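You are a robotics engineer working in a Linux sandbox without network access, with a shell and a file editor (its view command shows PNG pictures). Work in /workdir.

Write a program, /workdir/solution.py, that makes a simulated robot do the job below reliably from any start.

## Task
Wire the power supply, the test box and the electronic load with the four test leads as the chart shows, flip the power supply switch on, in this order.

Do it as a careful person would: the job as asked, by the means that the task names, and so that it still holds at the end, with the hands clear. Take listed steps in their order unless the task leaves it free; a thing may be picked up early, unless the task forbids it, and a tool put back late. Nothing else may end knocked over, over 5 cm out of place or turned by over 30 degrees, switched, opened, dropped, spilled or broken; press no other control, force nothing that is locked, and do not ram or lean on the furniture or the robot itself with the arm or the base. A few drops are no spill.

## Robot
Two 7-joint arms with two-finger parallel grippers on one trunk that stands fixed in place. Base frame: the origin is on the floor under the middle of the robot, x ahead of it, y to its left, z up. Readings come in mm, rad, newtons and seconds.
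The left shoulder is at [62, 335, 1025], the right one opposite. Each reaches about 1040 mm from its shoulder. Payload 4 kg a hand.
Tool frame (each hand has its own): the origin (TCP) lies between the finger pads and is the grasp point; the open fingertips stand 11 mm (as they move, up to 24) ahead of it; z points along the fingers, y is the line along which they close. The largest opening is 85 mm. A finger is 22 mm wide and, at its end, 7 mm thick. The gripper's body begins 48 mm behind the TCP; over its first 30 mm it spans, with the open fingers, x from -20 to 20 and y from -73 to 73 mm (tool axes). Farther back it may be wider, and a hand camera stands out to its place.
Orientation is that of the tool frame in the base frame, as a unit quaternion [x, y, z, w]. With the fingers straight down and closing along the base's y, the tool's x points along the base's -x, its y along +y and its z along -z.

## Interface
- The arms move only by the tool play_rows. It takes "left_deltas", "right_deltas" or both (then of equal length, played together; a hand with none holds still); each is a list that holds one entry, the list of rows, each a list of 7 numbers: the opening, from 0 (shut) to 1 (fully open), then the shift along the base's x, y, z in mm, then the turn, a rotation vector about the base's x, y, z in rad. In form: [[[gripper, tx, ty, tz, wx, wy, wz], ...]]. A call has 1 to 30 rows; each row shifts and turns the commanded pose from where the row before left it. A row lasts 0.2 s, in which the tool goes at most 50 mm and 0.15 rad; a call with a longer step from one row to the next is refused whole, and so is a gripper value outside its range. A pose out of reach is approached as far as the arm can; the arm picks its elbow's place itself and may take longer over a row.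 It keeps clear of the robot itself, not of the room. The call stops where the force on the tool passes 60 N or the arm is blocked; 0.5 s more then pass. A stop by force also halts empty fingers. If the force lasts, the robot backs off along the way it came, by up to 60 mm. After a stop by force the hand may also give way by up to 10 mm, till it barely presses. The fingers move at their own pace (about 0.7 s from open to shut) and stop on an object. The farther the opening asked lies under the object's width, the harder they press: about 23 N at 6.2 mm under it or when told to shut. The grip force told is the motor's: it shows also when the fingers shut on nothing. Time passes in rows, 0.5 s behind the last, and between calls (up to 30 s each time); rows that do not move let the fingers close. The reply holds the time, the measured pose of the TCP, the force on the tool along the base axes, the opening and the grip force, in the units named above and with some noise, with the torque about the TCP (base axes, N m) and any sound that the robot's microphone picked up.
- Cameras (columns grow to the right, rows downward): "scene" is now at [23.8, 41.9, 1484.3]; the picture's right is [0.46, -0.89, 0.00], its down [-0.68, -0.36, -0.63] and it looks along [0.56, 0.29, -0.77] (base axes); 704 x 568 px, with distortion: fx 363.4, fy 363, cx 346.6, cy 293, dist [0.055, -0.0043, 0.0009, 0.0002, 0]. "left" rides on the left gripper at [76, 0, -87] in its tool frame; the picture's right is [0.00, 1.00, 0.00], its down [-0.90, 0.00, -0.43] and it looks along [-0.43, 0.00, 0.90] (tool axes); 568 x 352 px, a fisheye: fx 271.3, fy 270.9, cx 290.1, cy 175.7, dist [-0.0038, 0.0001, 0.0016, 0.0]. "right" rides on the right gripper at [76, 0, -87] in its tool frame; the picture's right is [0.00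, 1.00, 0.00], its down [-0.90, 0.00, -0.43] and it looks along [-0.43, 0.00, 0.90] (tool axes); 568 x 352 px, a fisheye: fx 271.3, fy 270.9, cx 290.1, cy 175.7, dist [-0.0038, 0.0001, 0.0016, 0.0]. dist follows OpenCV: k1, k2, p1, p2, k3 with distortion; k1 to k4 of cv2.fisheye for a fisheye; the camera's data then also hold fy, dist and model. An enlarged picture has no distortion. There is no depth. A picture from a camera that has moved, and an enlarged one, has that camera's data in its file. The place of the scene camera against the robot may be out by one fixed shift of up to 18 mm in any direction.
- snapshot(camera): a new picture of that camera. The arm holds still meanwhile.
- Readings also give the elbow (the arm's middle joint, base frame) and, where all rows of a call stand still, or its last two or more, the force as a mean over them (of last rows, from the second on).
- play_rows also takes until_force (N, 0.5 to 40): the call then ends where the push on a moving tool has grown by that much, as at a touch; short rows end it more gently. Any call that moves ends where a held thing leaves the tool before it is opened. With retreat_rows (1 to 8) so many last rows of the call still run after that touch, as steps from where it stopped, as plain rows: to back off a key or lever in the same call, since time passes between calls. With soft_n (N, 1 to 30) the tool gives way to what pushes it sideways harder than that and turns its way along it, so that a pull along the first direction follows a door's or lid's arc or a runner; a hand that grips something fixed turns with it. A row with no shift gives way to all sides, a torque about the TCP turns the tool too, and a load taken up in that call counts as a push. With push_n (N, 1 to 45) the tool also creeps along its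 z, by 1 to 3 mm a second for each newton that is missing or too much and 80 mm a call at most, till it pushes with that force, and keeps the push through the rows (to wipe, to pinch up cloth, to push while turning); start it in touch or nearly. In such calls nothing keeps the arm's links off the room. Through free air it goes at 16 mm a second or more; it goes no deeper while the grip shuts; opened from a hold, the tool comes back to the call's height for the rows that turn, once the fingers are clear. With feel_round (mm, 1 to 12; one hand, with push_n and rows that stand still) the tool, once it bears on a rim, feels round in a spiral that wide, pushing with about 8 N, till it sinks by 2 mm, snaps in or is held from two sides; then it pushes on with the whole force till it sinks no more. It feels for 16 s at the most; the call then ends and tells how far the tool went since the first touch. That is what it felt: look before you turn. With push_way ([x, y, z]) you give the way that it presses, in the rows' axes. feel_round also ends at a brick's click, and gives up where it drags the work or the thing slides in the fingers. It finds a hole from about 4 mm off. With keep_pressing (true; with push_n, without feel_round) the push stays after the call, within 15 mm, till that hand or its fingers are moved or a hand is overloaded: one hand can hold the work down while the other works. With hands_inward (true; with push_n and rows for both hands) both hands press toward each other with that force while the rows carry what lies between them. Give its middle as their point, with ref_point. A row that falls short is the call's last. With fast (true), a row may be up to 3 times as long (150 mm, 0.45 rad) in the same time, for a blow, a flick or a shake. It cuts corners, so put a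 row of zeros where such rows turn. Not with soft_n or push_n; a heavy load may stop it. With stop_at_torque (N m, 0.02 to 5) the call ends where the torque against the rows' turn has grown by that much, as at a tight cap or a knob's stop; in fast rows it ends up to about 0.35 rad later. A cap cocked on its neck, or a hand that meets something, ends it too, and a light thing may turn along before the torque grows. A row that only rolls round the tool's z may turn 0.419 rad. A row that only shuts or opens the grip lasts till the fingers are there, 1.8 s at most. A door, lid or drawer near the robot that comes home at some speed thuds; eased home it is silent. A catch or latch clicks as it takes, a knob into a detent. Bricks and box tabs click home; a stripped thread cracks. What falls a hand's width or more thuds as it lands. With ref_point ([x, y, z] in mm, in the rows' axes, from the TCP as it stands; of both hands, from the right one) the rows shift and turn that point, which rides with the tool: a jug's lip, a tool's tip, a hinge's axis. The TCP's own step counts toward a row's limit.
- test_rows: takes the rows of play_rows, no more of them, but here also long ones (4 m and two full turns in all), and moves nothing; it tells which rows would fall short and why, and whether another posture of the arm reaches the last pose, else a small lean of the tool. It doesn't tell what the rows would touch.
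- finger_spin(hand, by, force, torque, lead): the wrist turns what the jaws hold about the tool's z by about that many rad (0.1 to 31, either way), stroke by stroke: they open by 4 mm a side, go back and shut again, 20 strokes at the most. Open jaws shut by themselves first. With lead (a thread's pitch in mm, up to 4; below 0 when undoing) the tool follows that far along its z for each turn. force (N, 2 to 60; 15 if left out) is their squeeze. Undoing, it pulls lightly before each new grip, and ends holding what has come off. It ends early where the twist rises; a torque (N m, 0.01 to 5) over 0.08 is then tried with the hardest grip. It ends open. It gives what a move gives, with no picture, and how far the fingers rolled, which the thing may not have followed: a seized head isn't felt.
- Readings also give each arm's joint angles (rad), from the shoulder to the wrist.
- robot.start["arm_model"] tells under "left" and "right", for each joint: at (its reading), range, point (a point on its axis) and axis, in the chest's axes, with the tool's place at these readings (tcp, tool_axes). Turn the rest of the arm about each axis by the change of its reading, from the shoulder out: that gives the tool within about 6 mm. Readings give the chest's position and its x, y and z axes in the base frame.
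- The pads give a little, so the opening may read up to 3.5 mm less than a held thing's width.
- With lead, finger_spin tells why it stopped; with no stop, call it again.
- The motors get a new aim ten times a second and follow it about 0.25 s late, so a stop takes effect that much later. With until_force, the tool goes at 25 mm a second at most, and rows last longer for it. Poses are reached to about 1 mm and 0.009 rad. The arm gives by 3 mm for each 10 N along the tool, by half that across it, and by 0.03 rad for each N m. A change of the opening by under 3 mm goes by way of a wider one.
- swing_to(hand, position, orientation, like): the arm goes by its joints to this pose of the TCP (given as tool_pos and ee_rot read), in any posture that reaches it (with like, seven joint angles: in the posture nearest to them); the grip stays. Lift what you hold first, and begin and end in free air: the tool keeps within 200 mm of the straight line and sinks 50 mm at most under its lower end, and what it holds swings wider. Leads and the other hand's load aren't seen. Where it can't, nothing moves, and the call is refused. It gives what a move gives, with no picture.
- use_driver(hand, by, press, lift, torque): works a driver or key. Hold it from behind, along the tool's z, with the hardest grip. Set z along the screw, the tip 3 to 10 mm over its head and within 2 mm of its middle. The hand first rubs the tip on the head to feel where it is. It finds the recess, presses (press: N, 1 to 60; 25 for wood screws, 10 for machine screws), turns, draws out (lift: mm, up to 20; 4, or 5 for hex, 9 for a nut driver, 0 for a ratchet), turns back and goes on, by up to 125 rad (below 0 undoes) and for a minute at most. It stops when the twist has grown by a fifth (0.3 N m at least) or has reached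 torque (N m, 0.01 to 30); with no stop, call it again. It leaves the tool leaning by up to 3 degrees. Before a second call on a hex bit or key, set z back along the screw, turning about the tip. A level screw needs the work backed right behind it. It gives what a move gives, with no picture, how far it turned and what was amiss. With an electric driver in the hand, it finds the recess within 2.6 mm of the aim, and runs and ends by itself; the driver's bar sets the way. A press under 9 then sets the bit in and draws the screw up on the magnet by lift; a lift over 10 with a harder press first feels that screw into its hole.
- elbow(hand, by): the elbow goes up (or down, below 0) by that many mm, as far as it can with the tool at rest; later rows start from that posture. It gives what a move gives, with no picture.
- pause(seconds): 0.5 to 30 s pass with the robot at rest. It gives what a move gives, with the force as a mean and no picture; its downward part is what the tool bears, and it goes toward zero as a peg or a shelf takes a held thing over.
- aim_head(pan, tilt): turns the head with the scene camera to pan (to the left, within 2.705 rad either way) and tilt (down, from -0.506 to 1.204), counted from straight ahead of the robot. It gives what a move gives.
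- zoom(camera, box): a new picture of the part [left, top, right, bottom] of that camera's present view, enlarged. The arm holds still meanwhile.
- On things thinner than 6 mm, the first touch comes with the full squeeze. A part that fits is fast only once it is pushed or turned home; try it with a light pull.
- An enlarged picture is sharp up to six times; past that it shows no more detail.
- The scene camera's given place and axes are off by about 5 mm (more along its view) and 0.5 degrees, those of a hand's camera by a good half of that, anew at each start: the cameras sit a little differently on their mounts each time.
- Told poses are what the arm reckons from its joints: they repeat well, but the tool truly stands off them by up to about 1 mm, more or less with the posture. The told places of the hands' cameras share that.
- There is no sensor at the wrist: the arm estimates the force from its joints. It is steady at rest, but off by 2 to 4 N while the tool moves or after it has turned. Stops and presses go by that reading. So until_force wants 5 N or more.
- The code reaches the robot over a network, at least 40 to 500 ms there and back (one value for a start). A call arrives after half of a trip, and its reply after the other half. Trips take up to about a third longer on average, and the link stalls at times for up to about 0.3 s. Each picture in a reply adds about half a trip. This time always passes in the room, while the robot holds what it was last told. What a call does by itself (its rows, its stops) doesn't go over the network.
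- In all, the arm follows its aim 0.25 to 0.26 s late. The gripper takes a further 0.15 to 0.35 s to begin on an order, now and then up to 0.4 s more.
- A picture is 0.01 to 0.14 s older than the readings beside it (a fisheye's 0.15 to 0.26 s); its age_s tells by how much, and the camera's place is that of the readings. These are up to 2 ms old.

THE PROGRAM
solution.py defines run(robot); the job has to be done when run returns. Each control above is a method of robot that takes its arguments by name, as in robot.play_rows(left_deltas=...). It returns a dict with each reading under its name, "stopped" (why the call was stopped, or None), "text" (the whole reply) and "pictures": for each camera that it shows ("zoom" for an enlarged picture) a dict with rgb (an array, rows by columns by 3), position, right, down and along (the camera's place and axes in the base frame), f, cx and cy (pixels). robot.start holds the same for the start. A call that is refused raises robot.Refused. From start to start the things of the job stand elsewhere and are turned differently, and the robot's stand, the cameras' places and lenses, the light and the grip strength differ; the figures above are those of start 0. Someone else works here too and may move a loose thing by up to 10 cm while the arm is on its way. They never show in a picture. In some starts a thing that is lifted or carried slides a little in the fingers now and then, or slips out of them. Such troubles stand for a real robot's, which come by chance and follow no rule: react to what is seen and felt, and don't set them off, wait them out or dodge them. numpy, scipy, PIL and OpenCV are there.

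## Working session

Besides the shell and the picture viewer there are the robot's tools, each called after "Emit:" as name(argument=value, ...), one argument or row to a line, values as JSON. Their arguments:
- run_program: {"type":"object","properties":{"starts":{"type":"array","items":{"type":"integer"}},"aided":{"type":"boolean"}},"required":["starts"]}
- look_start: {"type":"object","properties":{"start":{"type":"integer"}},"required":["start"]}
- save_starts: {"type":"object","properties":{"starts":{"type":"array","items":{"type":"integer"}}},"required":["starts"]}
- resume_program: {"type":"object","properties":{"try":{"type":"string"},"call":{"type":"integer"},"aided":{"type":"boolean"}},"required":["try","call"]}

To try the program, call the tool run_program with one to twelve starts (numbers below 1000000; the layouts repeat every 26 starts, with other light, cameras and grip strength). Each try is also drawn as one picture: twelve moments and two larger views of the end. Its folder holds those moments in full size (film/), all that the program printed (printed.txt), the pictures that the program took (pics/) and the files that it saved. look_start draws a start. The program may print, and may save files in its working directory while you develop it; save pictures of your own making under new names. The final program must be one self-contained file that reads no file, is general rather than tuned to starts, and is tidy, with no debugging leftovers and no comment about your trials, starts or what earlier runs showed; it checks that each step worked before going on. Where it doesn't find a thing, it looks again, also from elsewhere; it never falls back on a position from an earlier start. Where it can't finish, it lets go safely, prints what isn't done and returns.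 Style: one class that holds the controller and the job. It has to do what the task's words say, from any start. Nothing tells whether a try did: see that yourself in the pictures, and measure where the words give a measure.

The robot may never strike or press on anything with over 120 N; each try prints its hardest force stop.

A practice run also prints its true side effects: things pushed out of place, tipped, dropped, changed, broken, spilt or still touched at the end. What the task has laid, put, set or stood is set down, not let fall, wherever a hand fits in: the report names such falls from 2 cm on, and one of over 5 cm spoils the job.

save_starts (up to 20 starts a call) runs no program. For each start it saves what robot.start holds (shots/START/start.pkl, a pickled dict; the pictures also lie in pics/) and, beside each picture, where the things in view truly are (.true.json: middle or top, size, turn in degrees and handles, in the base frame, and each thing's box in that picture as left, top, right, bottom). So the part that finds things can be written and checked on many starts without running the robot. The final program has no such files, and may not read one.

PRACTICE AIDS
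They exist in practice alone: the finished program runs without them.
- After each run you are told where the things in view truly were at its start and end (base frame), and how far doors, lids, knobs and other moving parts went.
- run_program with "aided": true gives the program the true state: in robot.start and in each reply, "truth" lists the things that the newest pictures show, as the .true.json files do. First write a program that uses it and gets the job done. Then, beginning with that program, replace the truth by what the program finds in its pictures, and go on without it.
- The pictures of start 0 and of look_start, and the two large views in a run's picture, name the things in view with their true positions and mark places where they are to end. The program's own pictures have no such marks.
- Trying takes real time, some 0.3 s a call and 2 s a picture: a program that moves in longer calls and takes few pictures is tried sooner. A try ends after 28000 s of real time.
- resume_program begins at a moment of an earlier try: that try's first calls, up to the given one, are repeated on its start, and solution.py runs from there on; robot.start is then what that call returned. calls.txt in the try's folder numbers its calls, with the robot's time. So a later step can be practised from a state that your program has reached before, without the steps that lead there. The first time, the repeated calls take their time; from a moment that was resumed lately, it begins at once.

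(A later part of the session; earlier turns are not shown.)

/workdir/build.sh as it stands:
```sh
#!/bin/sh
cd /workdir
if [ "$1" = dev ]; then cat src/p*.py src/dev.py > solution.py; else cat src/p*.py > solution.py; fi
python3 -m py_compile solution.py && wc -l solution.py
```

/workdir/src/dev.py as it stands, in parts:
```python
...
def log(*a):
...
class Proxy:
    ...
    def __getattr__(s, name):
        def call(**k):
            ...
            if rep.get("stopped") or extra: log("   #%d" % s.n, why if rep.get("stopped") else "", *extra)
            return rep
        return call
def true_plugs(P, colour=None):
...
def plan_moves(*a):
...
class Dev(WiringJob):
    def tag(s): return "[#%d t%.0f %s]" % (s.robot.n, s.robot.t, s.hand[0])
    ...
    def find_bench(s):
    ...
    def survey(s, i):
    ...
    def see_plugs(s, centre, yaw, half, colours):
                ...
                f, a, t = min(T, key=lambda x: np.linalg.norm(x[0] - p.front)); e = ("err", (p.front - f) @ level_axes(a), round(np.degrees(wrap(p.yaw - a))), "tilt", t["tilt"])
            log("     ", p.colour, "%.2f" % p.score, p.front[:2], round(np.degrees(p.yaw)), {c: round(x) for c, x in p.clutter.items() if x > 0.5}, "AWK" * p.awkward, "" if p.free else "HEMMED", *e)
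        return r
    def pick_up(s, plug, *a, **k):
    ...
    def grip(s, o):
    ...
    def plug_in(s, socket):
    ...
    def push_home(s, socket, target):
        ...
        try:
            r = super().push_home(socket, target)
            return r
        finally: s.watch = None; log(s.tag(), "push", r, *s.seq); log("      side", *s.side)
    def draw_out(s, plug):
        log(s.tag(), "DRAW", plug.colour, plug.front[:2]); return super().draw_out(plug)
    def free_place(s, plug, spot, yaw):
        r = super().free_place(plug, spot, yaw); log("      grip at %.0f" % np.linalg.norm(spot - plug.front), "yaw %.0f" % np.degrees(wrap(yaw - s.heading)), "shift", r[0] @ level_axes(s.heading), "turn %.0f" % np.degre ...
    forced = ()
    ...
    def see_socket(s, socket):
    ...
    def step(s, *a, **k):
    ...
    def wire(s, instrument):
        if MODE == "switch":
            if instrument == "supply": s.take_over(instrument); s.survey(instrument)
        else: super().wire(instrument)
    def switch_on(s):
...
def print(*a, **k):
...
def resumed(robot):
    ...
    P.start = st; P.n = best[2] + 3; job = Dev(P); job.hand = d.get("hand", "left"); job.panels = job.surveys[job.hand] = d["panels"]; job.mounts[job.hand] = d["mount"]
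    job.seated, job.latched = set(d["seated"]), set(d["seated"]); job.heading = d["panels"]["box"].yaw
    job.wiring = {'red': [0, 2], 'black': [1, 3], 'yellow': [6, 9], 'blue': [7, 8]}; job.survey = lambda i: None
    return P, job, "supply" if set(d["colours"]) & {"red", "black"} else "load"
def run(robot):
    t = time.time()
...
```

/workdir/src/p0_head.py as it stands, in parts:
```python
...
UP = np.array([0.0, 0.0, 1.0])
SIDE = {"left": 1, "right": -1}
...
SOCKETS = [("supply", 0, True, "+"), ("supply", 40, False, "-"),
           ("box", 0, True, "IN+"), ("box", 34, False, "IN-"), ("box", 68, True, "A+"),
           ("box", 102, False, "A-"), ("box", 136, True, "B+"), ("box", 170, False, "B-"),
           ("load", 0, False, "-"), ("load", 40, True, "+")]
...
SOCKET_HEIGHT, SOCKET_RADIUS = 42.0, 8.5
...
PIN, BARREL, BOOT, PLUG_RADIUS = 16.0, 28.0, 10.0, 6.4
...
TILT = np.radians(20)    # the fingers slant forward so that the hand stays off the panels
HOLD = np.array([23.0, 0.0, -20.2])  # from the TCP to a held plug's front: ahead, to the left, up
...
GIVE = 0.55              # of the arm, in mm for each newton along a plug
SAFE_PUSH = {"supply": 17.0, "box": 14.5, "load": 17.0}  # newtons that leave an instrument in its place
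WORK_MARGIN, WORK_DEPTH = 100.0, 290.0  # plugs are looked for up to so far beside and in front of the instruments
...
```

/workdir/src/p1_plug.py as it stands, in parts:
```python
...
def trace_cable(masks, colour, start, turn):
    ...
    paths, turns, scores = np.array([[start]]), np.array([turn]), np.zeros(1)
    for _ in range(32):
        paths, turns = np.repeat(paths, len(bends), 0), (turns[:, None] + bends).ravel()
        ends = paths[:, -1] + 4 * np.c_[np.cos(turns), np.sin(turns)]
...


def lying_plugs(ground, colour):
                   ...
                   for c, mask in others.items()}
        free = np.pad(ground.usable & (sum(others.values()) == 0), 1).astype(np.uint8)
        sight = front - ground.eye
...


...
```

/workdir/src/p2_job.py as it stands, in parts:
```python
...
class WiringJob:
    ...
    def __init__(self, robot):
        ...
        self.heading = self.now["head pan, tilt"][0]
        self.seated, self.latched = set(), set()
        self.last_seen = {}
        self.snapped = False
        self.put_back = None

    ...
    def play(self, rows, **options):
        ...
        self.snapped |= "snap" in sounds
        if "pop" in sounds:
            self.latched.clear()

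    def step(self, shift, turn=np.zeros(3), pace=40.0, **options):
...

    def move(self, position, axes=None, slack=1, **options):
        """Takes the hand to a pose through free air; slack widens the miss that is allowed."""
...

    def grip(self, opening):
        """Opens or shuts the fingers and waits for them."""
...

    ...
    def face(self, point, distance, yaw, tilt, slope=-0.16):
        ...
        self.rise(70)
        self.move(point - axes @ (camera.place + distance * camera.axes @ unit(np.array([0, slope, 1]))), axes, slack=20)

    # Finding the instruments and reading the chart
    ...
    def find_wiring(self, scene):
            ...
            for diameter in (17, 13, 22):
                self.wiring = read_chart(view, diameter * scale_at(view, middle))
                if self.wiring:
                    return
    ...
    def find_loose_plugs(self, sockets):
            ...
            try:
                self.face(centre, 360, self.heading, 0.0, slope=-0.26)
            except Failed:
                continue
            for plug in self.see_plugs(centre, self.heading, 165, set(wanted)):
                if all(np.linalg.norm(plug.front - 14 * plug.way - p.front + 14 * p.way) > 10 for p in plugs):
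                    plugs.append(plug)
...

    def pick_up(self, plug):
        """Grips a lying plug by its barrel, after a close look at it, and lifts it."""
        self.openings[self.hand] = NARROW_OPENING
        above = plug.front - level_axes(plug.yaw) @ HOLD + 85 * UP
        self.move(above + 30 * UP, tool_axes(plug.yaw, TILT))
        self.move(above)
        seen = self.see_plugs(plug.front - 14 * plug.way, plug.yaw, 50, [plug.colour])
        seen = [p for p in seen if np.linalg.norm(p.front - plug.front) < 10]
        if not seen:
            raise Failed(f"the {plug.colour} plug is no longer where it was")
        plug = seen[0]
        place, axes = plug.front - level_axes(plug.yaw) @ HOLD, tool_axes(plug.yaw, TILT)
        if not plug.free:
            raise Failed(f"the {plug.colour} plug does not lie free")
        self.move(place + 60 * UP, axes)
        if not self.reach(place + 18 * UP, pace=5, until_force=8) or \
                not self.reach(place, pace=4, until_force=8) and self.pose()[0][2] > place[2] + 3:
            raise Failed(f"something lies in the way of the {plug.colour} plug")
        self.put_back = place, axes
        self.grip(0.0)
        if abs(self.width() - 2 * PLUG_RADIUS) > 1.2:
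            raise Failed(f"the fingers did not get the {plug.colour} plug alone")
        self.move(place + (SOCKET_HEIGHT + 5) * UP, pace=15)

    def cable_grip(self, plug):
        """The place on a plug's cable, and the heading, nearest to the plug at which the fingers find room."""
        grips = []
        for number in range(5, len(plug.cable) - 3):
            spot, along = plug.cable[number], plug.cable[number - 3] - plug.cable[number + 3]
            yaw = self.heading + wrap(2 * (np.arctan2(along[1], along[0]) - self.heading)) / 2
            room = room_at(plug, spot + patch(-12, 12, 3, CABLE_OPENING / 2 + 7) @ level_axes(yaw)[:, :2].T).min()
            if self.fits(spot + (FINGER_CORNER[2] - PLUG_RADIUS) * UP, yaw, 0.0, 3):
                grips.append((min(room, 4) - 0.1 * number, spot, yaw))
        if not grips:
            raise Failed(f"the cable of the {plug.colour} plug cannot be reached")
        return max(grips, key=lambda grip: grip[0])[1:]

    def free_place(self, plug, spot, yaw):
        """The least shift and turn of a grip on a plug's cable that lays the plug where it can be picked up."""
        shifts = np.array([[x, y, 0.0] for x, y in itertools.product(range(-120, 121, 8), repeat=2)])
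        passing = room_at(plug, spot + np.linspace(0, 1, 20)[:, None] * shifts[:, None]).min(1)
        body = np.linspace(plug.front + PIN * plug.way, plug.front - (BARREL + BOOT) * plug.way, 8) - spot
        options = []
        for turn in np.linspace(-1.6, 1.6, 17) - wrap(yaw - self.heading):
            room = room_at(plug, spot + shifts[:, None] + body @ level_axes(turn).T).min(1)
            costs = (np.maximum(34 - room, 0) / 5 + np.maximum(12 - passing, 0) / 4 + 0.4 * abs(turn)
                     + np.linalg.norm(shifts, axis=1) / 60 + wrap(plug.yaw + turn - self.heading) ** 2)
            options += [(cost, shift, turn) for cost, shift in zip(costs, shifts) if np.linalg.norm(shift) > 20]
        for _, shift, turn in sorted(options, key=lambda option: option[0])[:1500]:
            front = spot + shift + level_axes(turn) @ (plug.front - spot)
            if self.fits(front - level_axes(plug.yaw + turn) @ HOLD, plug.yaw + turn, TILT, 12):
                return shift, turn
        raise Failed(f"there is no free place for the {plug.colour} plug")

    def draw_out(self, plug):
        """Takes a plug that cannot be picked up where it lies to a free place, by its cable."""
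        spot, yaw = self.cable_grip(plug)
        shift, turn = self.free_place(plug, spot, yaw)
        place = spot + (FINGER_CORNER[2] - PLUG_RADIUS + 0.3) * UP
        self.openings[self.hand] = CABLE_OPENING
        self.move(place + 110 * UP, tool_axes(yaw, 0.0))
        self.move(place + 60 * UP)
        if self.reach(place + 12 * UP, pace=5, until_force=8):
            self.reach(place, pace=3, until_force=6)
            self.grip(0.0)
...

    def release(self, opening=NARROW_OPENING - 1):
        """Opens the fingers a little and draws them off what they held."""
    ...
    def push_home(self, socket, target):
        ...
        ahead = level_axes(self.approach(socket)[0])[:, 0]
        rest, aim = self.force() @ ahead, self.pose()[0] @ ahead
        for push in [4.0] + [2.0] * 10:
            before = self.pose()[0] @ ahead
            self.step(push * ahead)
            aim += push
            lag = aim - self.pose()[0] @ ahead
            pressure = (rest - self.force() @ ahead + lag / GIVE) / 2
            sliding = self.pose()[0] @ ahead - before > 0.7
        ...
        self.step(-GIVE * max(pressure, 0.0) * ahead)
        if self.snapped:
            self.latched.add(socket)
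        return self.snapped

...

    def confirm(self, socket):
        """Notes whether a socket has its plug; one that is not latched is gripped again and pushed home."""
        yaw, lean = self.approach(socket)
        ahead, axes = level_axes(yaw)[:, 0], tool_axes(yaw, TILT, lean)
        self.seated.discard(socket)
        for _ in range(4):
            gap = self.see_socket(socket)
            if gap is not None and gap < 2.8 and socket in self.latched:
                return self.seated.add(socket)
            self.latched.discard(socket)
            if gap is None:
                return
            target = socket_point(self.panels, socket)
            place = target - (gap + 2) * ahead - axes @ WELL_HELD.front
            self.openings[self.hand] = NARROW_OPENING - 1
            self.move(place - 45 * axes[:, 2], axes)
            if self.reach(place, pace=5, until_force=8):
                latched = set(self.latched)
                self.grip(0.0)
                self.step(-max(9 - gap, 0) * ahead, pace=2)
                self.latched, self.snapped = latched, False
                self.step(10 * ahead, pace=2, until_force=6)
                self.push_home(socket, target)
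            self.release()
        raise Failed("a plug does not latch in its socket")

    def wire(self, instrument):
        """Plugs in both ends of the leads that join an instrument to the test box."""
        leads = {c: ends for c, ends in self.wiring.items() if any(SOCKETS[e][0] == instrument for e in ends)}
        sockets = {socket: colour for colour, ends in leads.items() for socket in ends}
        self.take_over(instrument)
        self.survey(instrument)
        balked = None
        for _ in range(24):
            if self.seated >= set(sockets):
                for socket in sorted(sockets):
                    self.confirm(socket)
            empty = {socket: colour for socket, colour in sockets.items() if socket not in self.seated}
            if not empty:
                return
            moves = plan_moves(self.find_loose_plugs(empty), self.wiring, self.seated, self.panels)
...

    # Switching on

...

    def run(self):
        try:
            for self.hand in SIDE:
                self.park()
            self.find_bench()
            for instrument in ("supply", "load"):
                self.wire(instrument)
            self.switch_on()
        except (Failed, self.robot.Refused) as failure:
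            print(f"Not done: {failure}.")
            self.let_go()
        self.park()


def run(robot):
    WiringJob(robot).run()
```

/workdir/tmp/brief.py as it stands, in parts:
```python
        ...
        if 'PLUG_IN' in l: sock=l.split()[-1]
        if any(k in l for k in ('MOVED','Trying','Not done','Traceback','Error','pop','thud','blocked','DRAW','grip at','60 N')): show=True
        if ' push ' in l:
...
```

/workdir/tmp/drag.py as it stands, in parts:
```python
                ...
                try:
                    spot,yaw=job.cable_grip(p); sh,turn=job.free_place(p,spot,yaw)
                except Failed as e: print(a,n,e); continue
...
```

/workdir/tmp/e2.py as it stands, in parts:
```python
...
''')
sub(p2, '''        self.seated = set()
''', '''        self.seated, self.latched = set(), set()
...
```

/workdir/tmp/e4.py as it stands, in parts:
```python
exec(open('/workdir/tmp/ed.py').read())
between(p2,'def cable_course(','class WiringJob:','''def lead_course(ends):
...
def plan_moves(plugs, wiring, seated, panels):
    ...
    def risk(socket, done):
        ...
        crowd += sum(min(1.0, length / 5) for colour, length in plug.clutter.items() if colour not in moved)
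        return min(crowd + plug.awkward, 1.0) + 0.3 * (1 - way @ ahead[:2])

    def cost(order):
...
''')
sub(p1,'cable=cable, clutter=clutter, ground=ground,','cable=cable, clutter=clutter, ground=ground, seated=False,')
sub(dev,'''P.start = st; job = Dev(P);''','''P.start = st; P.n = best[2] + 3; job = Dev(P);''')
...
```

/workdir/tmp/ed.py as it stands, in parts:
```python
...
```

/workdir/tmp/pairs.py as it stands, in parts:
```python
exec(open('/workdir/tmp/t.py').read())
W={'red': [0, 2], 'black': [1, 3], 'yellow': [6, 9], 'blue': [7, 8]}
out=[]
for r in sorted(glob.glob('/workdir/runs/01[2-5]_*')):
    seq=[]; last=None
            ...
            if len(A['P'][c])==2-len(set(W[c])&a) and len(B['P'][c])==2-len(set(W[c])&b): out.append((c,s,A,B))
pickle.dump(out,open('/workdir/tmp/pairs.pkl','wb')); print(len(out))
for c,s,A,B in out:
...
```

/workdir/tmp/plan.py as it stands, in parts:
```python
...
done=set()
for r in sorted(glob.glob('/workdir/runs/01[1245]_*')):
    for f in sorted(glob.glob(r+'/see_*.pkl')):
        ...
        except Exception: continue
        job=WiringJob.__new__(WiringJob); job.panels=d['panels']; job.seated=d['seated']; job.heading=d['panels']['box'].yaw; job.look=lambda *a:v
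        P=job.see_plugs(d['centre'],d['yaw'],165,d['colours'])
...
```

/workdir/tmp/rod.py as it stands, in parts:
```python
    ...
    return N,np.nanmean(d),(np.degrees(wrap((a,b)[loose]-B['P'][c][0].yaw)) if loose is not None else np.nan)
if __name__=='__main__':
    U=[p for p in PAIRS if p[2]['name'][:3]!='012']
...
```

View /workdir/tmp/a.png

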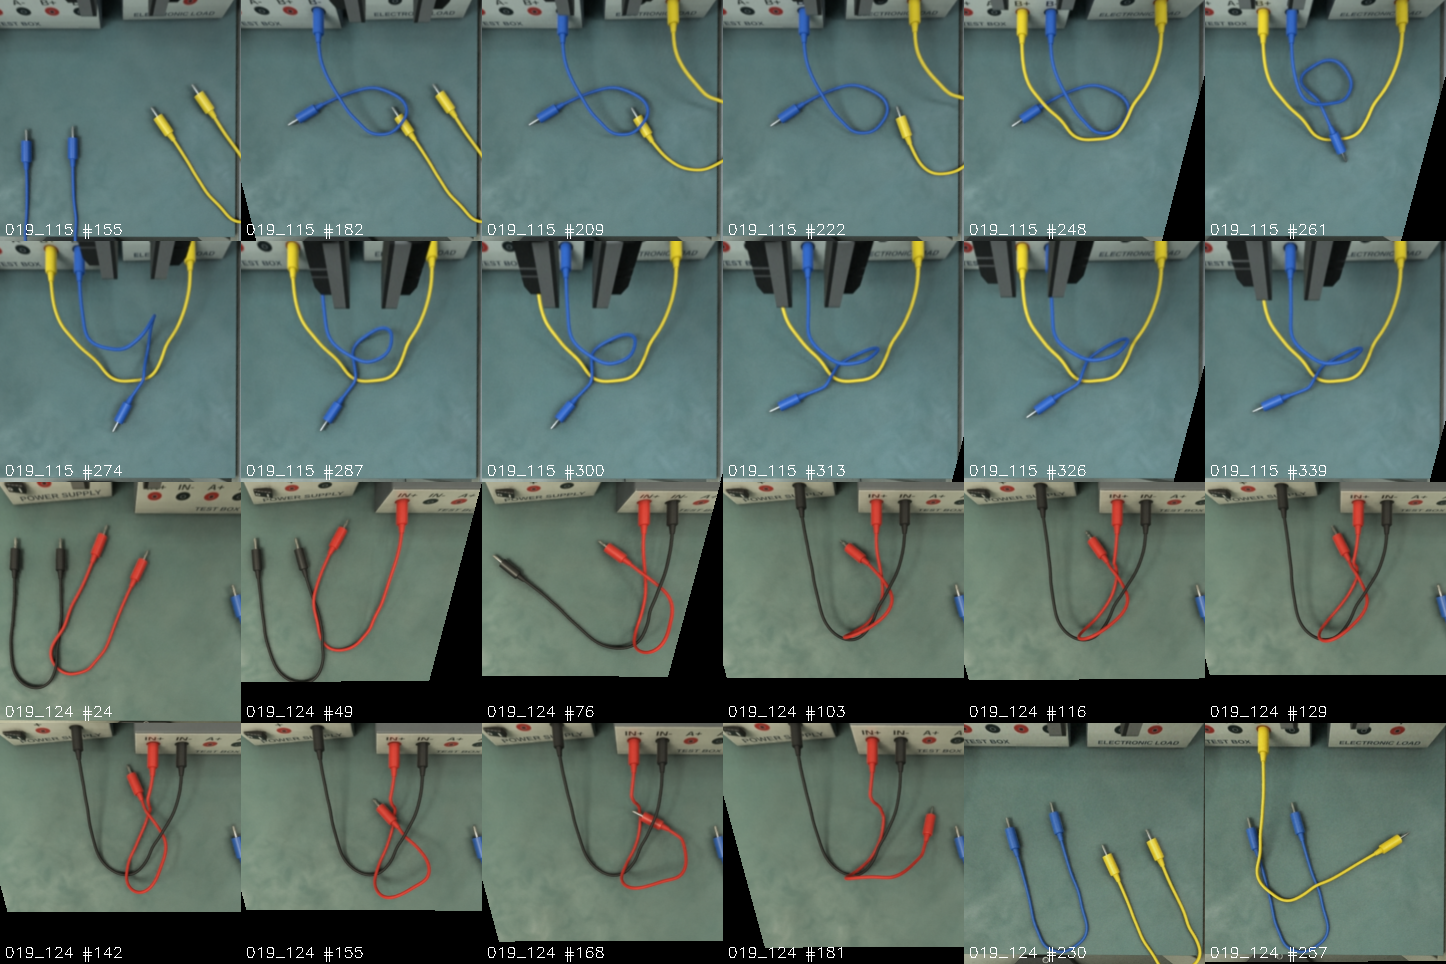

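```bash
cd /workdir && awk '/#443 /{f=1} f' runs/019_start115/log.txt | grep -v "touch$\|track\|socket \[" | head -42 | cut -c1-150; grep -A1 "push" runs/019_start126/log.txt | sed -n '4,9p' | cut -c1-150;  grep -B3 -A2 "push False" runs/019_start126/log.txt | head -3; grep -h "held slip\|socket \[" runs/019_start126/log.txt | head -4 | cut -c1-140
```

```text
[#443 t820 r] see [ 440.8 -124.8  746.2] 165
      blue 0.93 [ 366.8 -114.2] 152 {} AWK HEMMED err [-0.6  0.1 -0.8] 0 tilt 90
      plan [8]
[#443 t820 r] DRAW blue [ 366.8 -114.2]
      grip at 52 yaw -24 shift [-16.1 -15.9   0. ] turn -67
[#448 t832 r] grip 0.0 -> 3.2 25.9 [ 413.2 -138.9  764. ] [-0.5  1.6  0.5]
[#452 t840 r] grip 14.0 -> 14.4 0.1 [ 398.  -155.5  765. ] [ 0.  -0.2  0.2]
[#456 t846 r] see [ 379.1 -120.8  746.2] 165
      blue 0.93 [ 397.1 -102.9] 89 {}   err [-0.9  0.  -0.8] 0 tilt 90
      plan [8]
[#456 t846 r] PICK blue [ 397.1 -102.9]
[#459 t852 r] see [ 397.  -116.9  746.2] 50
      blue 0.85 [ 397.3 -103.1] 89 {}   err [-1.1 -0.2 -0.8] 0 tilt 90
[#463 t861 r] grip 0.0 -> 12.8 25.5 [ 397.5 -126.3  766.5] [0.1 0.6 0.5]
[#464 t863 r] PLUG_IN 8
[#468 t870 r] held slip [0.2 0.4 0.2] yaw,pitch [0.3 0.4] q 0.68 err [-0.4  0.1  0.2] tilt 90
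      guarded [ 613.3 -202.5  802.2] [-1.  -1.8  0. ]
   #474  heard: snap
[#476 t882 r] push True 6.9/1 6.9/7 5.9/9 3.5/9 1.1/9* 1.1/13* 1.0/2*
      side -1,2 -1,4 -1,3 -1,3 -1,4 -1,0
[#477 t884 r] grip 21.0 -> 20.8 0.1 [ 619.3 -200.9  802.1] [-0.7 -0.4  0.2]
[#481 t888 r] SOCKET 8 gap -0.4 q 0.73 true [-0.4  0.4 -0.2] 90
[#483 t891 r] SOCKET 6 gap -0.0 q 0.73 true [-0.3  0.4 -0.2] 90
[#486 t899 r] grip 0.0 -> 12.8 25.8 [605.1 -76.1 802. ] [0.8 0.4 1.8]
      guarded [599.2 -75.9 802. ] [ 0.2  0.7 -0.9]
[#496 t913 r] push False 7.3/-0 6.9/7 6.3/9 5.2/11 1.8/8 1.3/11 1.1/15 1.2/18 1.2/0
      side -1,3 -2,3 -2,4 -0,3 -1,4 -2,5 -3,6 1,-2
[#497 t916 r] grip 21.0 -> 20.8 0.1 [605.2 -75.7 802.1] [ 0.1  0.5 -0.4]
[#501 t920 r] SOCKET 6 gap -0.2 q 0.73 true [-0.5  0.6 -0.2] 91
[#504 t927 r] grip 0.0 -> 12.8 25.9 [605.  -75.7 801.8] [-0.2 -2.9  0.6]
      guarded [599.7 -75.7 802.2] [ 1.4 -0.9  0.2]
[#513 t940 r] push False 6.7/-1 6.6/5 6.2/9 5.2/11 3.1/12 1.2/12 0.9/14 0.9/1
      side -1,1 -1,4 -1,3 -2,4 -3,3 -3,4 -1,0
[#514 t943 r] grip 21.0 -> 20.8 0.0 [605.5 -74.5 802.6] [-0.4  0.1  0.5]
[#518 t948 r] SOCKET 6 gap -0.4 q 0.72 true [-0.5  0.7 -0.2] 91
[#521 t955 r] grip 0.0 -> 12.8 25.4 [604.8 -76.4 802.6] [ 0.1 -1.2 -0.2]
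      guarded [599.7 -76.2 802.8] [ 0.1 -0.4 -0.6]
[#530 t967 r] push False 6.6/-0 6.6/5 6.1/9 5.2/11 2.2/10 1.3/10 1.3/14 1.4/-0
      side -1,1 -2,2 -2,3 -2,2 -1,2 -2,4 2,0
[#531 t970 r] grip 21.0 -> 20.8 0.2 [605.4 -76.1 802.6] [ 0.3 -0.4 -1. ]
[#534 t973 r] SOCKET 6 gap -0.0 q 0.73 true [-0.4  0.5 -0.2] 91
[#537 t980 r] grip 0.0 -> 12.8 25.9 [604.1 -75.5 802.2] [-2.  -1.   0.4]
[#57 t81 l] push True 7.3/2 7.2/8 6.7/11 6.1/14 5.7/17 5.1/19 3.8/19 1.4/19* 1.3/2*
      side 2,3 3,3 3,4 3,4 4,5 3,4 4,6 -1,-0
--
[#84 t116 l] push True 6.6/-0 6.5/6 5.5/8 4.7/11 1.3/9* 0.8/10* 0.8/0*
      side 1,2 2,2 1,2 2,2 2,3 -1,-1
--
      socket [0.  0.9 0.9]
   #38 stopped in row 10 (left hand): touch
      guarded [674.3 148.4 799. ] [-0.4  0.7  1.8]
[#36 t56 l] held slip [-1.2  0.1  0.3] yaw,pitch [-0.  -0.8] q 0.76 err [-2.   1.7 -0.1] tilt 90
      socket [0.  0.9 0.9]
[#47 t68 l] held slip [-1.8 -0.1  0.7] yaw,pitch [ 0.1 -0.7] q 0.78 err [-1.5  1.5 -0.6] tilt 90
      socket [ 0.  -0.2 -0.1]
```

```bash
cd /workdir && sed -i "s#runs/01\[2-5\]_\*#runs/01[59]_*#" tmp/pairs.py && python3 tmp/pairs.py | head -1 && cat > tmp/rod4.py <<'EOF'
import warnings; warnings.simplefilter('ignore')
exec(open('/workdir/tmp/t.py').read())
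W={'red': [0, 2], 'black': [1, 3], 'yellow': [6, 9], 'blue': [7, 8]}
PAIRS=pickle.load(open('/workdir/tmp/pairs.pkl','rb'))
def solve(ends,before=None,L=328,bend=150,k=5,fr=0.0,kp=1.0):
    count=20; link=(L-8*sum(e[2] for e in ends))/count; lengths=np.r_[38,[link]*count,38]
    relaxed=np.pi*np.clip((np.arange(count+2)-(count+1)/2)*link/bend+0.5,0,1)
    yaws=np.array([e[1] for e in ends]); firm=[100 if e[2] else k for e in ends]; stay=[1 if e[2] else kp for e in ends]
    def points(x): return x[:2]-np.cumsum(np.r_[[[0,0]],lengths[:,None]*np.c_[np.cos(x[2:]+relaxed),np.sin(x[2:]+relaxed)]],0)
    def strain(x):
        p=points(x); r=[12*np.diff(x[2:]),(p[0]-ends[0][0])*stay[0],(p[-1]-ends[1][0])*stay[1],(x[[2,-1]]-yaws)*firm]
        if before is not None: r.append(fr*(p-before[1])[4:-4].ravel())
        return np.concatenate(r)
    x=least_squares(strain,np.r_[ends[0][0],np.linspace(*yaws,count+2)] if before is None else before[0],x_scale=np.r_[30,30,np.ones(count+2)],ftol=1e-4).x
    return x,points(x)
def predict(c,s,A,B,steps=0,**kw):
    h=A['panels']['box'].yaw; L=sorted(A['P'][c],key=lambda p:p.front@np.cross(sum(q.way for q in A['P'][c]),UP)); e0=[];e1=[]; loose=None
    for i,so in enumerate(W[c]):
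        S=(socket_point(B['panels'],so)[:2],B['panels'][SOCKETS[so][0]].yaw,1)
        if so in A['seated']: e0.append(S); e1.append(S)
        else:
            p=L[min(i,len(L)-1)]; P=(p.front[:2],h+wrap(p.yaw-h),0); e0.append(P); e1.append(S if so==s else P)
            if so!=s: loose=i
    if not steps: st=solve(e1,**kw)
    else:
        st=solve(e0,**{**kw,'k':100,'kp':1}); i=W[c].index(s); T=e1[i]; mid=T[0]-85*np.array([np.cos(T[1]),np.sin(T[1])])
        for pos in list(np.linspace(e0[i][0],mid,steps+1)[1:])+[T[0]]:
            e=list(e1); e[i]=(pos,T[1],1); st=solve(e,st,**kw)
    N=st[1]; g=B['g']; P=np.linspace(N[1:-2],N[2:-1],3).reshape(-1,2); d=pick(g.dist[c],to_map(g,np.c_[P,0*P[:,0]+g.corner[2]]))
    return N,np.nanmean(d),(np.degrees(wrap(st[0][[2,-1]][loose]-B['P'][c][0].yaw)) if loose is not None else np.nan)
U=[p for p in PAIRS if len(p[3]['P'][p[0]])==1 and p[2]['name'][:3]=='019']
def ev(kw):
    t=time.time(); R=np.array([predict(*p,**kw)[1:] for p in U]); y=abs(R[:,1])
    return '%s dist %s yaw %s bad %s %.0fms'%(kw,np.nanpercentile(R[:,0],[50,80]),np.nanpercentile(y,[50,80]),[(p[3]['name'][4:],round(e)) for p,e in zip(U,R[:,1]) if abs(e)>35],(time.time()-t)/len(U)*1e3)
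if __name__=='__main__':
    from multiprocessing import Pool
    print(len(U))
    for r in Pool(2).map(ev,[{},dict(steps=2),dict(steps=2,fr=0.005),dict(steps=2,fr=0.01),dict(steps=2,fr=0.02),dict(steps=2,fr=0.01,k=2),dict(steps=2,fr=0.02,k=2),dict(steps=2,fr=0.01,k=2,kp=0.1),dict(steps=1,fr=0.01,k=3)]): print(r)
EOF
OMP_NUM_THREADS=1 python3 tmp/rod4.py
```

```text
123
46
{} dist [5.11 9.3 ] yaw [10.02 15.93] bad [('130:51', 52)] 7ms
{'steps': 2} dist [5.13 9.3 ] yaw [10.05 15.93] bad [('130:51', 52)] 22ms
{'steps': 2, 'fr': 0.005} dist [4.87 8.05] yaw [ 9.94 15.06] bad [('130:51', 48)] 22ms
{'steps': 2, 'fr': 0.01} dist [ 5.35 10.73] yaw [ 7.59 17.85] bad [('130:51', 39)] 23ms
{'steps': 2, 'fr': 0.02} dist [ 9.22 14.32] yaw [10.75 20.75] bad [('105:179', -41), ('115:182', -96)] 23ms
{'steps': 2, 'fr': 0.01, 'k': 2} dist [ 3.47 10.88] yaw [ 3.79 11.34] bad [('124:311', 50)] 23ms
{'steps': 2, 'fr': 0.02, 'k': 2} dist [ 9.43 18.22] yaw [ 9.96 21.26] bad [('111:182', 35), ('124:311', 43)] 23ms
{'steps': 2, 'fr': 0.01, 'k': 2, 'kp': 0.1} dist [ 6.84 13.36] yaw [4.96 9.83] bad [] 23ms
{'steps': 1, 'fr': 0.01, 'k': 3} dist [3.97 8.95] yaw [5.12 9.51] bad [('124:311', 38)] 18ms
```

```bash
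cd /workdir && cp -r src tmp/src_v3 && cat > tmp/e5.py <<'EOF'
exec(open('/workdir/tmp/ed.py').read())
# ---- which leads lie on a plug's cable
sub(p1,"    for _ in range(32):\n","    for _ in range(40):\n")
sub(p1,'''        free = np.pad(''','''        line = to_map(ground, np.linspace(cable[:-1], cable[1:], 4))
        under = {c for c, mask in ground.masks.items() if c != colour and np.any(pick(mask, line) > 0.6)}
        free = np.pad(''')
sub(p1,"cable=cable, clutter=clutter, ground=ground, seated=False,","cable=cable, clutter=clutter, under=under, ground=ground, seated=False,")
sub(p2,'''        return min(crowd + plug.awkward, 1.0) + 0.3 * (1 - way @ ahead[:2])
''','''        dragged = any(loose[s].colour in plug.under for s in loose if s not in done)
        askew = np.arccos(np.clip(way @ ahead[:2], -1, 1))
        return min(crowd + plug.awkward, 1.0) + 0.7 * dragged + 0.1 * askew + 1.3 / (1 + np.exp((1.5 - askew) / 0.15))
''')
# ---- drawing out
between(p2,'    def cable_grip(self, plug):','    def release(','''    def cable_grip(self, plug):
        """The place on a plug's cable, and the heading, nearest to the plug at which the fingers find room."""
        middle, grips = self.heading + 0.15 * np.sign(wrap(plug.yaw - self.heading)), []
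        for number in range(5, 30):
            spot, along = plug.cable[number], plug.cable[number - 3] - plug.cable[number + 3]
            yaw = middle + wrap(2 * (np.arctan2(along[1], along[0]) - middle)) / 2
            room = room_at(plug, spot + patch(-12, 12, 3, CABLE_OPENING / 2 + 7) @ level_axes(yaw)[:, :2].T).min()
            if self.fits(spot + (FINGER_CORNER[2] - PLUG_RADIUS) * UP, yaw, 0.0, 3):
                grips.append((min(room, 4) - 0.1 * number, spot, yaw))
        if not grips:
            raise Failed(f"the cable of the {plug.colour} plug cannot be reached")
        return max(grips, key=lambda grip: grip[0])[1:]

    def free_place(self, plug, spot, yaw, least):
        """The shift, of at least so many mm, and the turn of a grip on a plug's cable that lay the plug free."""
        shifts = np.array([[x, y, 0.0] for x, y in itertools.product(range(-120, 121, 8), repeat=2)])
        shifts = shifts[np.linalg.norm(shifts, axis=1) > least]
        passing = room_at(plug, spot + np.linspace(0, 1, 20)[:, None] * shifts[:, None]).min(1)
        effort = np.linalg.norm(shifts, axis=1) / 60 + np.maximum(12 - passing, 0) / 4
        for socket in self.seated & set(self.wiring[plug.colour]):
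            span = np.linalg.norm(spot + shifts - socket_point(self.panels, socket), axis=1)
            effort += np.maximum(span + np.linalg.norm(plug.front - spot) - 0.9 * CABLE_LENGTH, 0) / 10
        body = np.linspace(plug.front + PIN * plug.way, plug.front - (BARREL + BOOT) * plug.way, 8) - spot
        options = []
        for turn in np.linspace(-1.7, 1.7, 18) - wrap(yaw - self.heading):
            room = room_at(plug, spot + shifts[:, None] + body @ level_axes(turn).T).min(1)
            costs = effort + np.maximum(34 - room, 0) / 5 + 0.4 * abs(turn) + (wrap(plug.yaw - self.heading) + turn) ** 2
            options += [(cost, shift, turn) for cost, shift in zip(costs, shifts)]
        options.sort(key=lambda option: option[0])
        for _, shift, turn in options[:1000]:
            front = spot + shift + level_axes(turn) @ (plug.front - spot)
            if self.fits(front - level_axes(plug.yaw + turn) @ HOLD, plug.yaw + turn, TILT, 12):
                return shift, turn
        return options[0][1:]

    def draw_out(self, plug, least):
        """Takes a plug that cannot be picked up where it lies to a free place, by its cable."""
        spot, yaw = self.cable_grip(plug)
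        shift, turn = self.free_place(plug, spot, yaw, least)
        place = spot + (FINGER_CORNER[2] - PLUG_RADIUS + 0.3) * UP
        self.openings[self.hand] = CABLE_OPENING
        self.move(place + 110 * UP, tool_axes(yaw, 0.0))
        self.move(place + 60 * UP)
        if self.reach(place + 12 * UP, pace=5, until_force=8):
            self.reach(place, pace=3, until_force=6)
            self.grip(0.0)
            self.step(7 * UP)
            self.step(shift, turn * UP, pace=3, until_force=6)
            self.step(-6 * UP, pace=3, until_force=6)
        self.release(CABLE_OPENING)

''')
# ---- motion
between(p2,'    def move(self, position','    def grip(self, opening)','''    def move(self, position, axes=None, roughly=False, **options):
        """Takes the hand to a pose through free air or, if roughly will do, as near to it as the arm gets."""
        for _ in range(2):
            if not self.reach(position, axes, **options):
                raise Failed(f"the {self.hand} arm was stopped: {self.now['stopped']}")
            here, turned = self.pose()
            askew = 0 if axes is None else Rotation.from_matrix(axes @ turned.T).magnitude()
            if roughly or np.linalg.norm(here - position) < 3 and askew < 0.03:
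                return
        raise Failed(f"the {self.hand} hand cannot get to {np.round(position)}")

''')
sub(p2,'''        self.move(point - axes @ (camera.place + distance * camera.axes @ unit(np.array([0, slope, 1]))), axes, slack=20)
''','''        sight = camera.axes @ unit(np.array([0, slope, 1]))
        self.move(point - axes @ (camera.place + distance * sight), axes, roughly=True)
''')
sub(p2,'''            try:
                self.face(centre, 360, self.heading, 0.0, slope=-0.26)
            except Failed:
                continue
''','''            self.face(centre, 360, self.heading, 0.0, slope=-0.26)
''')
sub(p2,'''        if "pop" in sounds:
            self.latched.clear()
''','''        self.in_doubt |= "pop" in sounds
''')
sub(p2,"self.seated, self.latched = set(), set()","self.seated = set()")
sub(p2,"        self.snapped = False\n        self.put_back = None","        self.snapped = self.in_doubt = False\n        self.put_back = None")
sub(p2,'''        if self.snapped:
            self.latched.add(socket)
''','')
between(p2,'    def confirm(self, socket):','    # Switching on','''    def confirm(self, socket):
        """Notes whether a socket has its plug; one that stands out is pulled and plugged in again."""
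        yaw, lean = self.approach(socket)
        ahead, axes = level_axes(yaw)[:, 0], tool_axes(yaw, TILT, lean)
        self.seated.discard(socket)
        for _ in range(3):
            gap = self.see_socket(socket)
            if gap is None:
                return
            if gap < 2.8:
                return self.seated.add(socket)
            target = socket_point(self.panels, socket)
            place = target - (gap + 2) * ahead - axes @ WELL_HELD.front
            self.openings[self.hand] = NARROW_OPENING - 1
            self.move(place - 45 * axes[:, 2], axes)
            if not self.reach(place, pace=5, until_force=8):
                raise Failed("a plug that stands out cannot be reached")
            self.put_back = self.on_table(target - 90 * ahead) - level_axes(yaw) @ HOLD, tool_axes(yaw, TILT)
            self.grip(0.0)
            self.step((gap - STANDOFF) * ahead, pace=3)
            self.plug_in(socket)
        raise Failed("a plug does not stay in its socket")

    def plug_next(self, empty):
        """Fills one of the empty sockets, if need be after drawing its plug out from among the leads."""
        balked = None
        for least in (20, 40, 60, 40, 80, 60, 20):
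            moves = plan_moves(self.find_loose_plugs(empty), self.wiring, self.seated, self.panels)
            if not moves:
                raise Failed(f"no loose {' or '.join(set(empty.values()))} plug is to be seen")
            plug, socket = moves[0]
            if not plug.free or balked and np.linalg.norm(balked.front - plug.front) < 10:
                self.draw_out(plug, least)
            elif self.pick_up(plug):
                self.plug_in(socket)
                self.last_seen[plug.colour] = [p for p in self.last_seen[plug.colour] if p is not plug]
                return self.confirm(socket)
            balked = plug if plug.free else None
            if self.in_doubt:
                return
        raise Failed(f"the {plug.colour} plug cannot be picked up")

    def wire(self, instrument):
        """Makes the leads join an instrument to the test box; tells whether they were found to do so already."""
        sockets = {socket: colour for colour, ends in self.wiring.items() for socket in ends
                   if any(SOCKETS[end][0] == instrument for end in ends)}
        self.take_over(instrument)
        if not self.seated & set(sockets):
            self.survey(instrument)
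        failures = 0
        for attempt in range(20):
            try:
                if self.in_doubt or self.seated >= set(sockets):
                    for socket in sorted(sockets):
                        self.confirm(socket)
                    self.in_doubt = False
                if self.seated >= set(sockets):
                    return attempt == 0
                self.plug_next({socket: colour for socket, colour in sockets.items() if socket not in self.seated})
            except Failed as failure:
                failures += 1
                if failures > 6:
                    raise
                print(f"Trying again: {failure}.")
                self.let_go()
                self.in_doubt = True
        raise Failed(f"the leads of the {instrument} do not stay in")

''')
between(p2,'    def pick_up(self, plug):','    def cable_grip(','''    def pick_up(self, plug):
        """Grips a lying plug by its barrel, after a close look at it, and lifts it; tells whether that worked."""
        self.openings[self.hand] = NARROW_OPENING
        above = plug.front - level_axes(plug.yaw) @ HOLD + 85 * UP
        try:
            self.move(above + 30 * UP, tool_axes(plug.yaw, TILT))
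            self.move(above)
            seen = self.see_plugs(plug.front - 14 * plug.way, plug.yaw, 50, [plug.colour])
            seen = [p for p in seen if np.linalg.norm(p.front - plug.front) < 10 and p.free]
            if not seen:
                raise Failed(f"the {plug.colour} plug does not lie free where it was seen")
            place, axes = seen[0].front - level_axes(seen[0].yaw) @ HOLD, tool_axes(seen[0].yaw, TILT)
            self.move(place + 60 * UP, axes)
            if self.reach(place + 18 * UP, pace=5, until_force=8):
                self.reach(place, pace=4, until_force=8)
            if self.pose()[0][2] > place[2] + 3:
                raise Failed(f"something lies in the way of the {plug.colour} plug")
            self.put_back = place, axes
            self.grip(0.0)
            if abs(self.width() - 2 * PLUG_RADIUS) > 1.2:
                raise Failed(f"the fingers did not get the {plug.colour} plug alone")
            self.move(place + (SOCKET_HEIGHT + 5) * UP, pace=15)
            return True
        except Failed as failure:
            print(f"Looking again: {failure}.")
            self.let_go()
            return False

''')
between(p2,'    def run(self):','def run(robot):','''    def run(self):
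        """Wires both sides, goes over them till one is found whole after the other, and switches on."""
        try:
            for self.hand in SIDE:
                self.park()
            self.find_bench()
            if not any(self.wire(instrument) for instrument in ("supply", "load") * 3):
                raise Failed("the leads do not stay in")
            self.switch_on()
        except (Failed, self.robot.Refused) as failure:
            empty = [f"{name} {label}" for socket, (name, _, _, label) in enumerate(SOCKETS)
                     if socket not in self.seated and any(socket in ends for ends in self.wiring.values())]
            print(f"Not done: {failure}. The supply is not switched on.",
                  f"Sockets without their plug: {', '.join(empty) or 'none'}." if self.wiring else "Nothing is wired.")
            self.let_go()
        self.park()


''')
sub(p2,'''                self.wiring = read_chart(view, diameter * scale_at(view, middle))
''','''                self.wiring = read_chart(view, diameter * scale_at(view, middle)) or {}
''')
# ---- side relief (dev A/B)
sub(p2,'''        rest, aim = self.force() @ ahead, self.pose()[0] @ ahead
''','''        rest, aim = self.force(), self.pose()[0] @ ahead
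''')
sub(p2,'''            before = self.pose()[0] @ ahead
            self.step(push * ahead)
''','''            before, load = self.pose()[0] @ ahead, self.force() - rest
            self.step(push * ahead + RELIEF * (load - (load @ ahead) * ahead))
''')
sub(p2,"pressure = (rest - self.force() @ ahead + lag / GIVE) / 2","pressure = ((rest - self.force()) @ ahead + lag / GIVE) / 2")
sub(p0,"SAFE_PUSH =","RELIEF = 0.2             # how far the hand yields sideways while it pushes, in mm for each newton\nSAFE_PUSH =")
sub(dev,'''        try:
            r = super().push_home(socket, target)''','''        global RELIEF
        RELIEF = 0.2 * ((socket + int(s.panels["box"].origin[1] // 10)) % 2)
        try:
            r = super().push_home(socket, target)''')
sub(dev,'log("      side", *s.side)','log("      side R%.1f" % RELIEF, *s.side)')
sub(dev,'''    def draw_out(s, plug):
        log(s.tag(), "DRAW", plug.colour, plug.front[:2]); return super().draw_out(plug)
    def free_place(s, plug, spot, yaw):
        r = super().free_place(plug, spot, yaw);''','''    def draw_out(s, plug, least):
        log(s.tag(), "DRAW", plug.colour, plug.front[:2]); return super().draw_out(plug, least)
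    def free_place(s, plug, spot, yaw, least):
        r = super().free_place(plug, spot, yaw, least);''')
sub(dev,"job.seated, job.latched = set(d[\"seated\"]), set(d[\"seated\"])","job.seated = set(d[\"seated\"])")
sub(dev,'''            return rep
''','''            if name == "play_rows":
                for l in rep["text"].splitlines():
                    if "short" in l: log("   #%d SHORT" % s.n, l[:260], np.array(rep["left_joint angles"]), np.array(rep["right_joint angles"]))
            return rep
''')
sub(dev,'''"" if p.free else "HEMMED"''','''"" if p.free else "HEMMED", p.under or ""''')
sub(dev,'''            if instrument == "supply": s.take_over(instrument); s.survey(instrument)
        else: super().wire(instrument)''','''            s.take_over(instrument); s.survey(instrument); return True
        log(s.tag(), "WIRE", instrument); return super().wire(instrument)''')
sub('/workdir/tmp/brief.py',"'Trying',","'Trying','Looking','SHORT',")
sub('/workdir/tmp/drag.py',"job.free_place(p,spot,yaw)","job.free_place(p,spot,yaw,20)")
sub('/workdir/tmp/drag.py',"job.look=","job.wiring={'red': [0, 2], 'black': [1, 3], 'yellow': [6, 9], 'blue': [7, 8]}; job.look=")
sub('/workdir/tmp/plan.py',"01[1245]_*","01[9]_*")
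EOF
python3 tmp/e5.py && ./build.sh dev && python3 tmp/plan.py | paste - - && python3 tmp/drag.py 4 019_115:248,261,339 019_124:103; for n in 019_115 019_124 019_130 019_117; do grep plan runs/${n/_/_start}/log.txt | awk 'NF==5' | tr -d '\n'; echo; done
```

```text
1361 solution.py
1 (2, 3, 1, 0) [0.0, 0.06, 0.04, 0.02] 0.1s	1 (9, 6, 8, 7) [0.06, 0.03, 0.01, 0.45] 0.1s
2 (0, 2, 3, 1) [0.03, 0.07, 0.09, 0.78] 0.1s	2 (7, 6, 8, 9) [0.05, 0.0, 0.11, 0.12] 0.1s
4 (1, 0, 2, 3) [0.02, 0.01, 0.05, 0.12] 0.1s	4 (9, 6, 8, 7) [0.0, 0.04, 0.65, 1.09] 0.1s
6 (2, 3, 1, 0) [0.03, 0.01, 0.07, 0.78] 0.1s	6 (9, 8, 7, 6) [0.02, 0.03, 0.02, 0.06] 0.1s
7 (2, 1, 3, 0) [0.01, 0.01, 0.05, 0.5] 0.1s	7 (7, 6, 9, 8) [0.02, 0.14, 0.03, 0.65] 0.1s
10 (2, 3, 1, 0) [0.01, 0.03, 0.09, 0.03] 0.1s	10 (9, 7, 6, 8) [0.0, 0.01, 0.01, 0.06] 0.1s
11 (3, 0, 2, 1) [0.0, 0.36, 0.38, 0.08] 0.1s	11 (7, 6, 9, 8) [0.0, 0.06, 0.05, 0.54] 0.1s
12 (1, 0, 2, 3) [0.02, 0.01, 0.05, 0.67] 0.1s	12 (7, 6, 8, 9) [0.04, 0.02, 0.13, 0.12] 0.1s
13 (2, 3, 1, 0) [0.01, 0.02, 0.08, 0.03] 0.1s	13 (9, 6, 7, 8) [0.06, 0.08, 0.05, 1.19] 0.1s
20 (2, 3, 0, 1) [0.04, 0.71, 0.02, 0.09] 0.1s	20 (6, 9, 8, 7) [0.05, 0.07, 0.57, 0.19] 0.1s
22 (1, 0, 2, 3) [0.06, 0.01, 0.07, 0.25] 0.1s	22 (9, 8, 6, 7) [0.02, 0.06, 0.04, 0.32] 0.1s
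0 (2, 3, 1, 0) [0.0, 0.04, 0.07, 0.81] 0.1s	
      plan [3, 0, 2, 1]      plan [7, 6, 9, 8]
      plan [2, 3, 0, 1]      plan [6, 9, 8, 7]
      plan [2, 3, 1, 0]
      plan [2, 3, 1, 0]      plan [9, 8, 7, 6]
```

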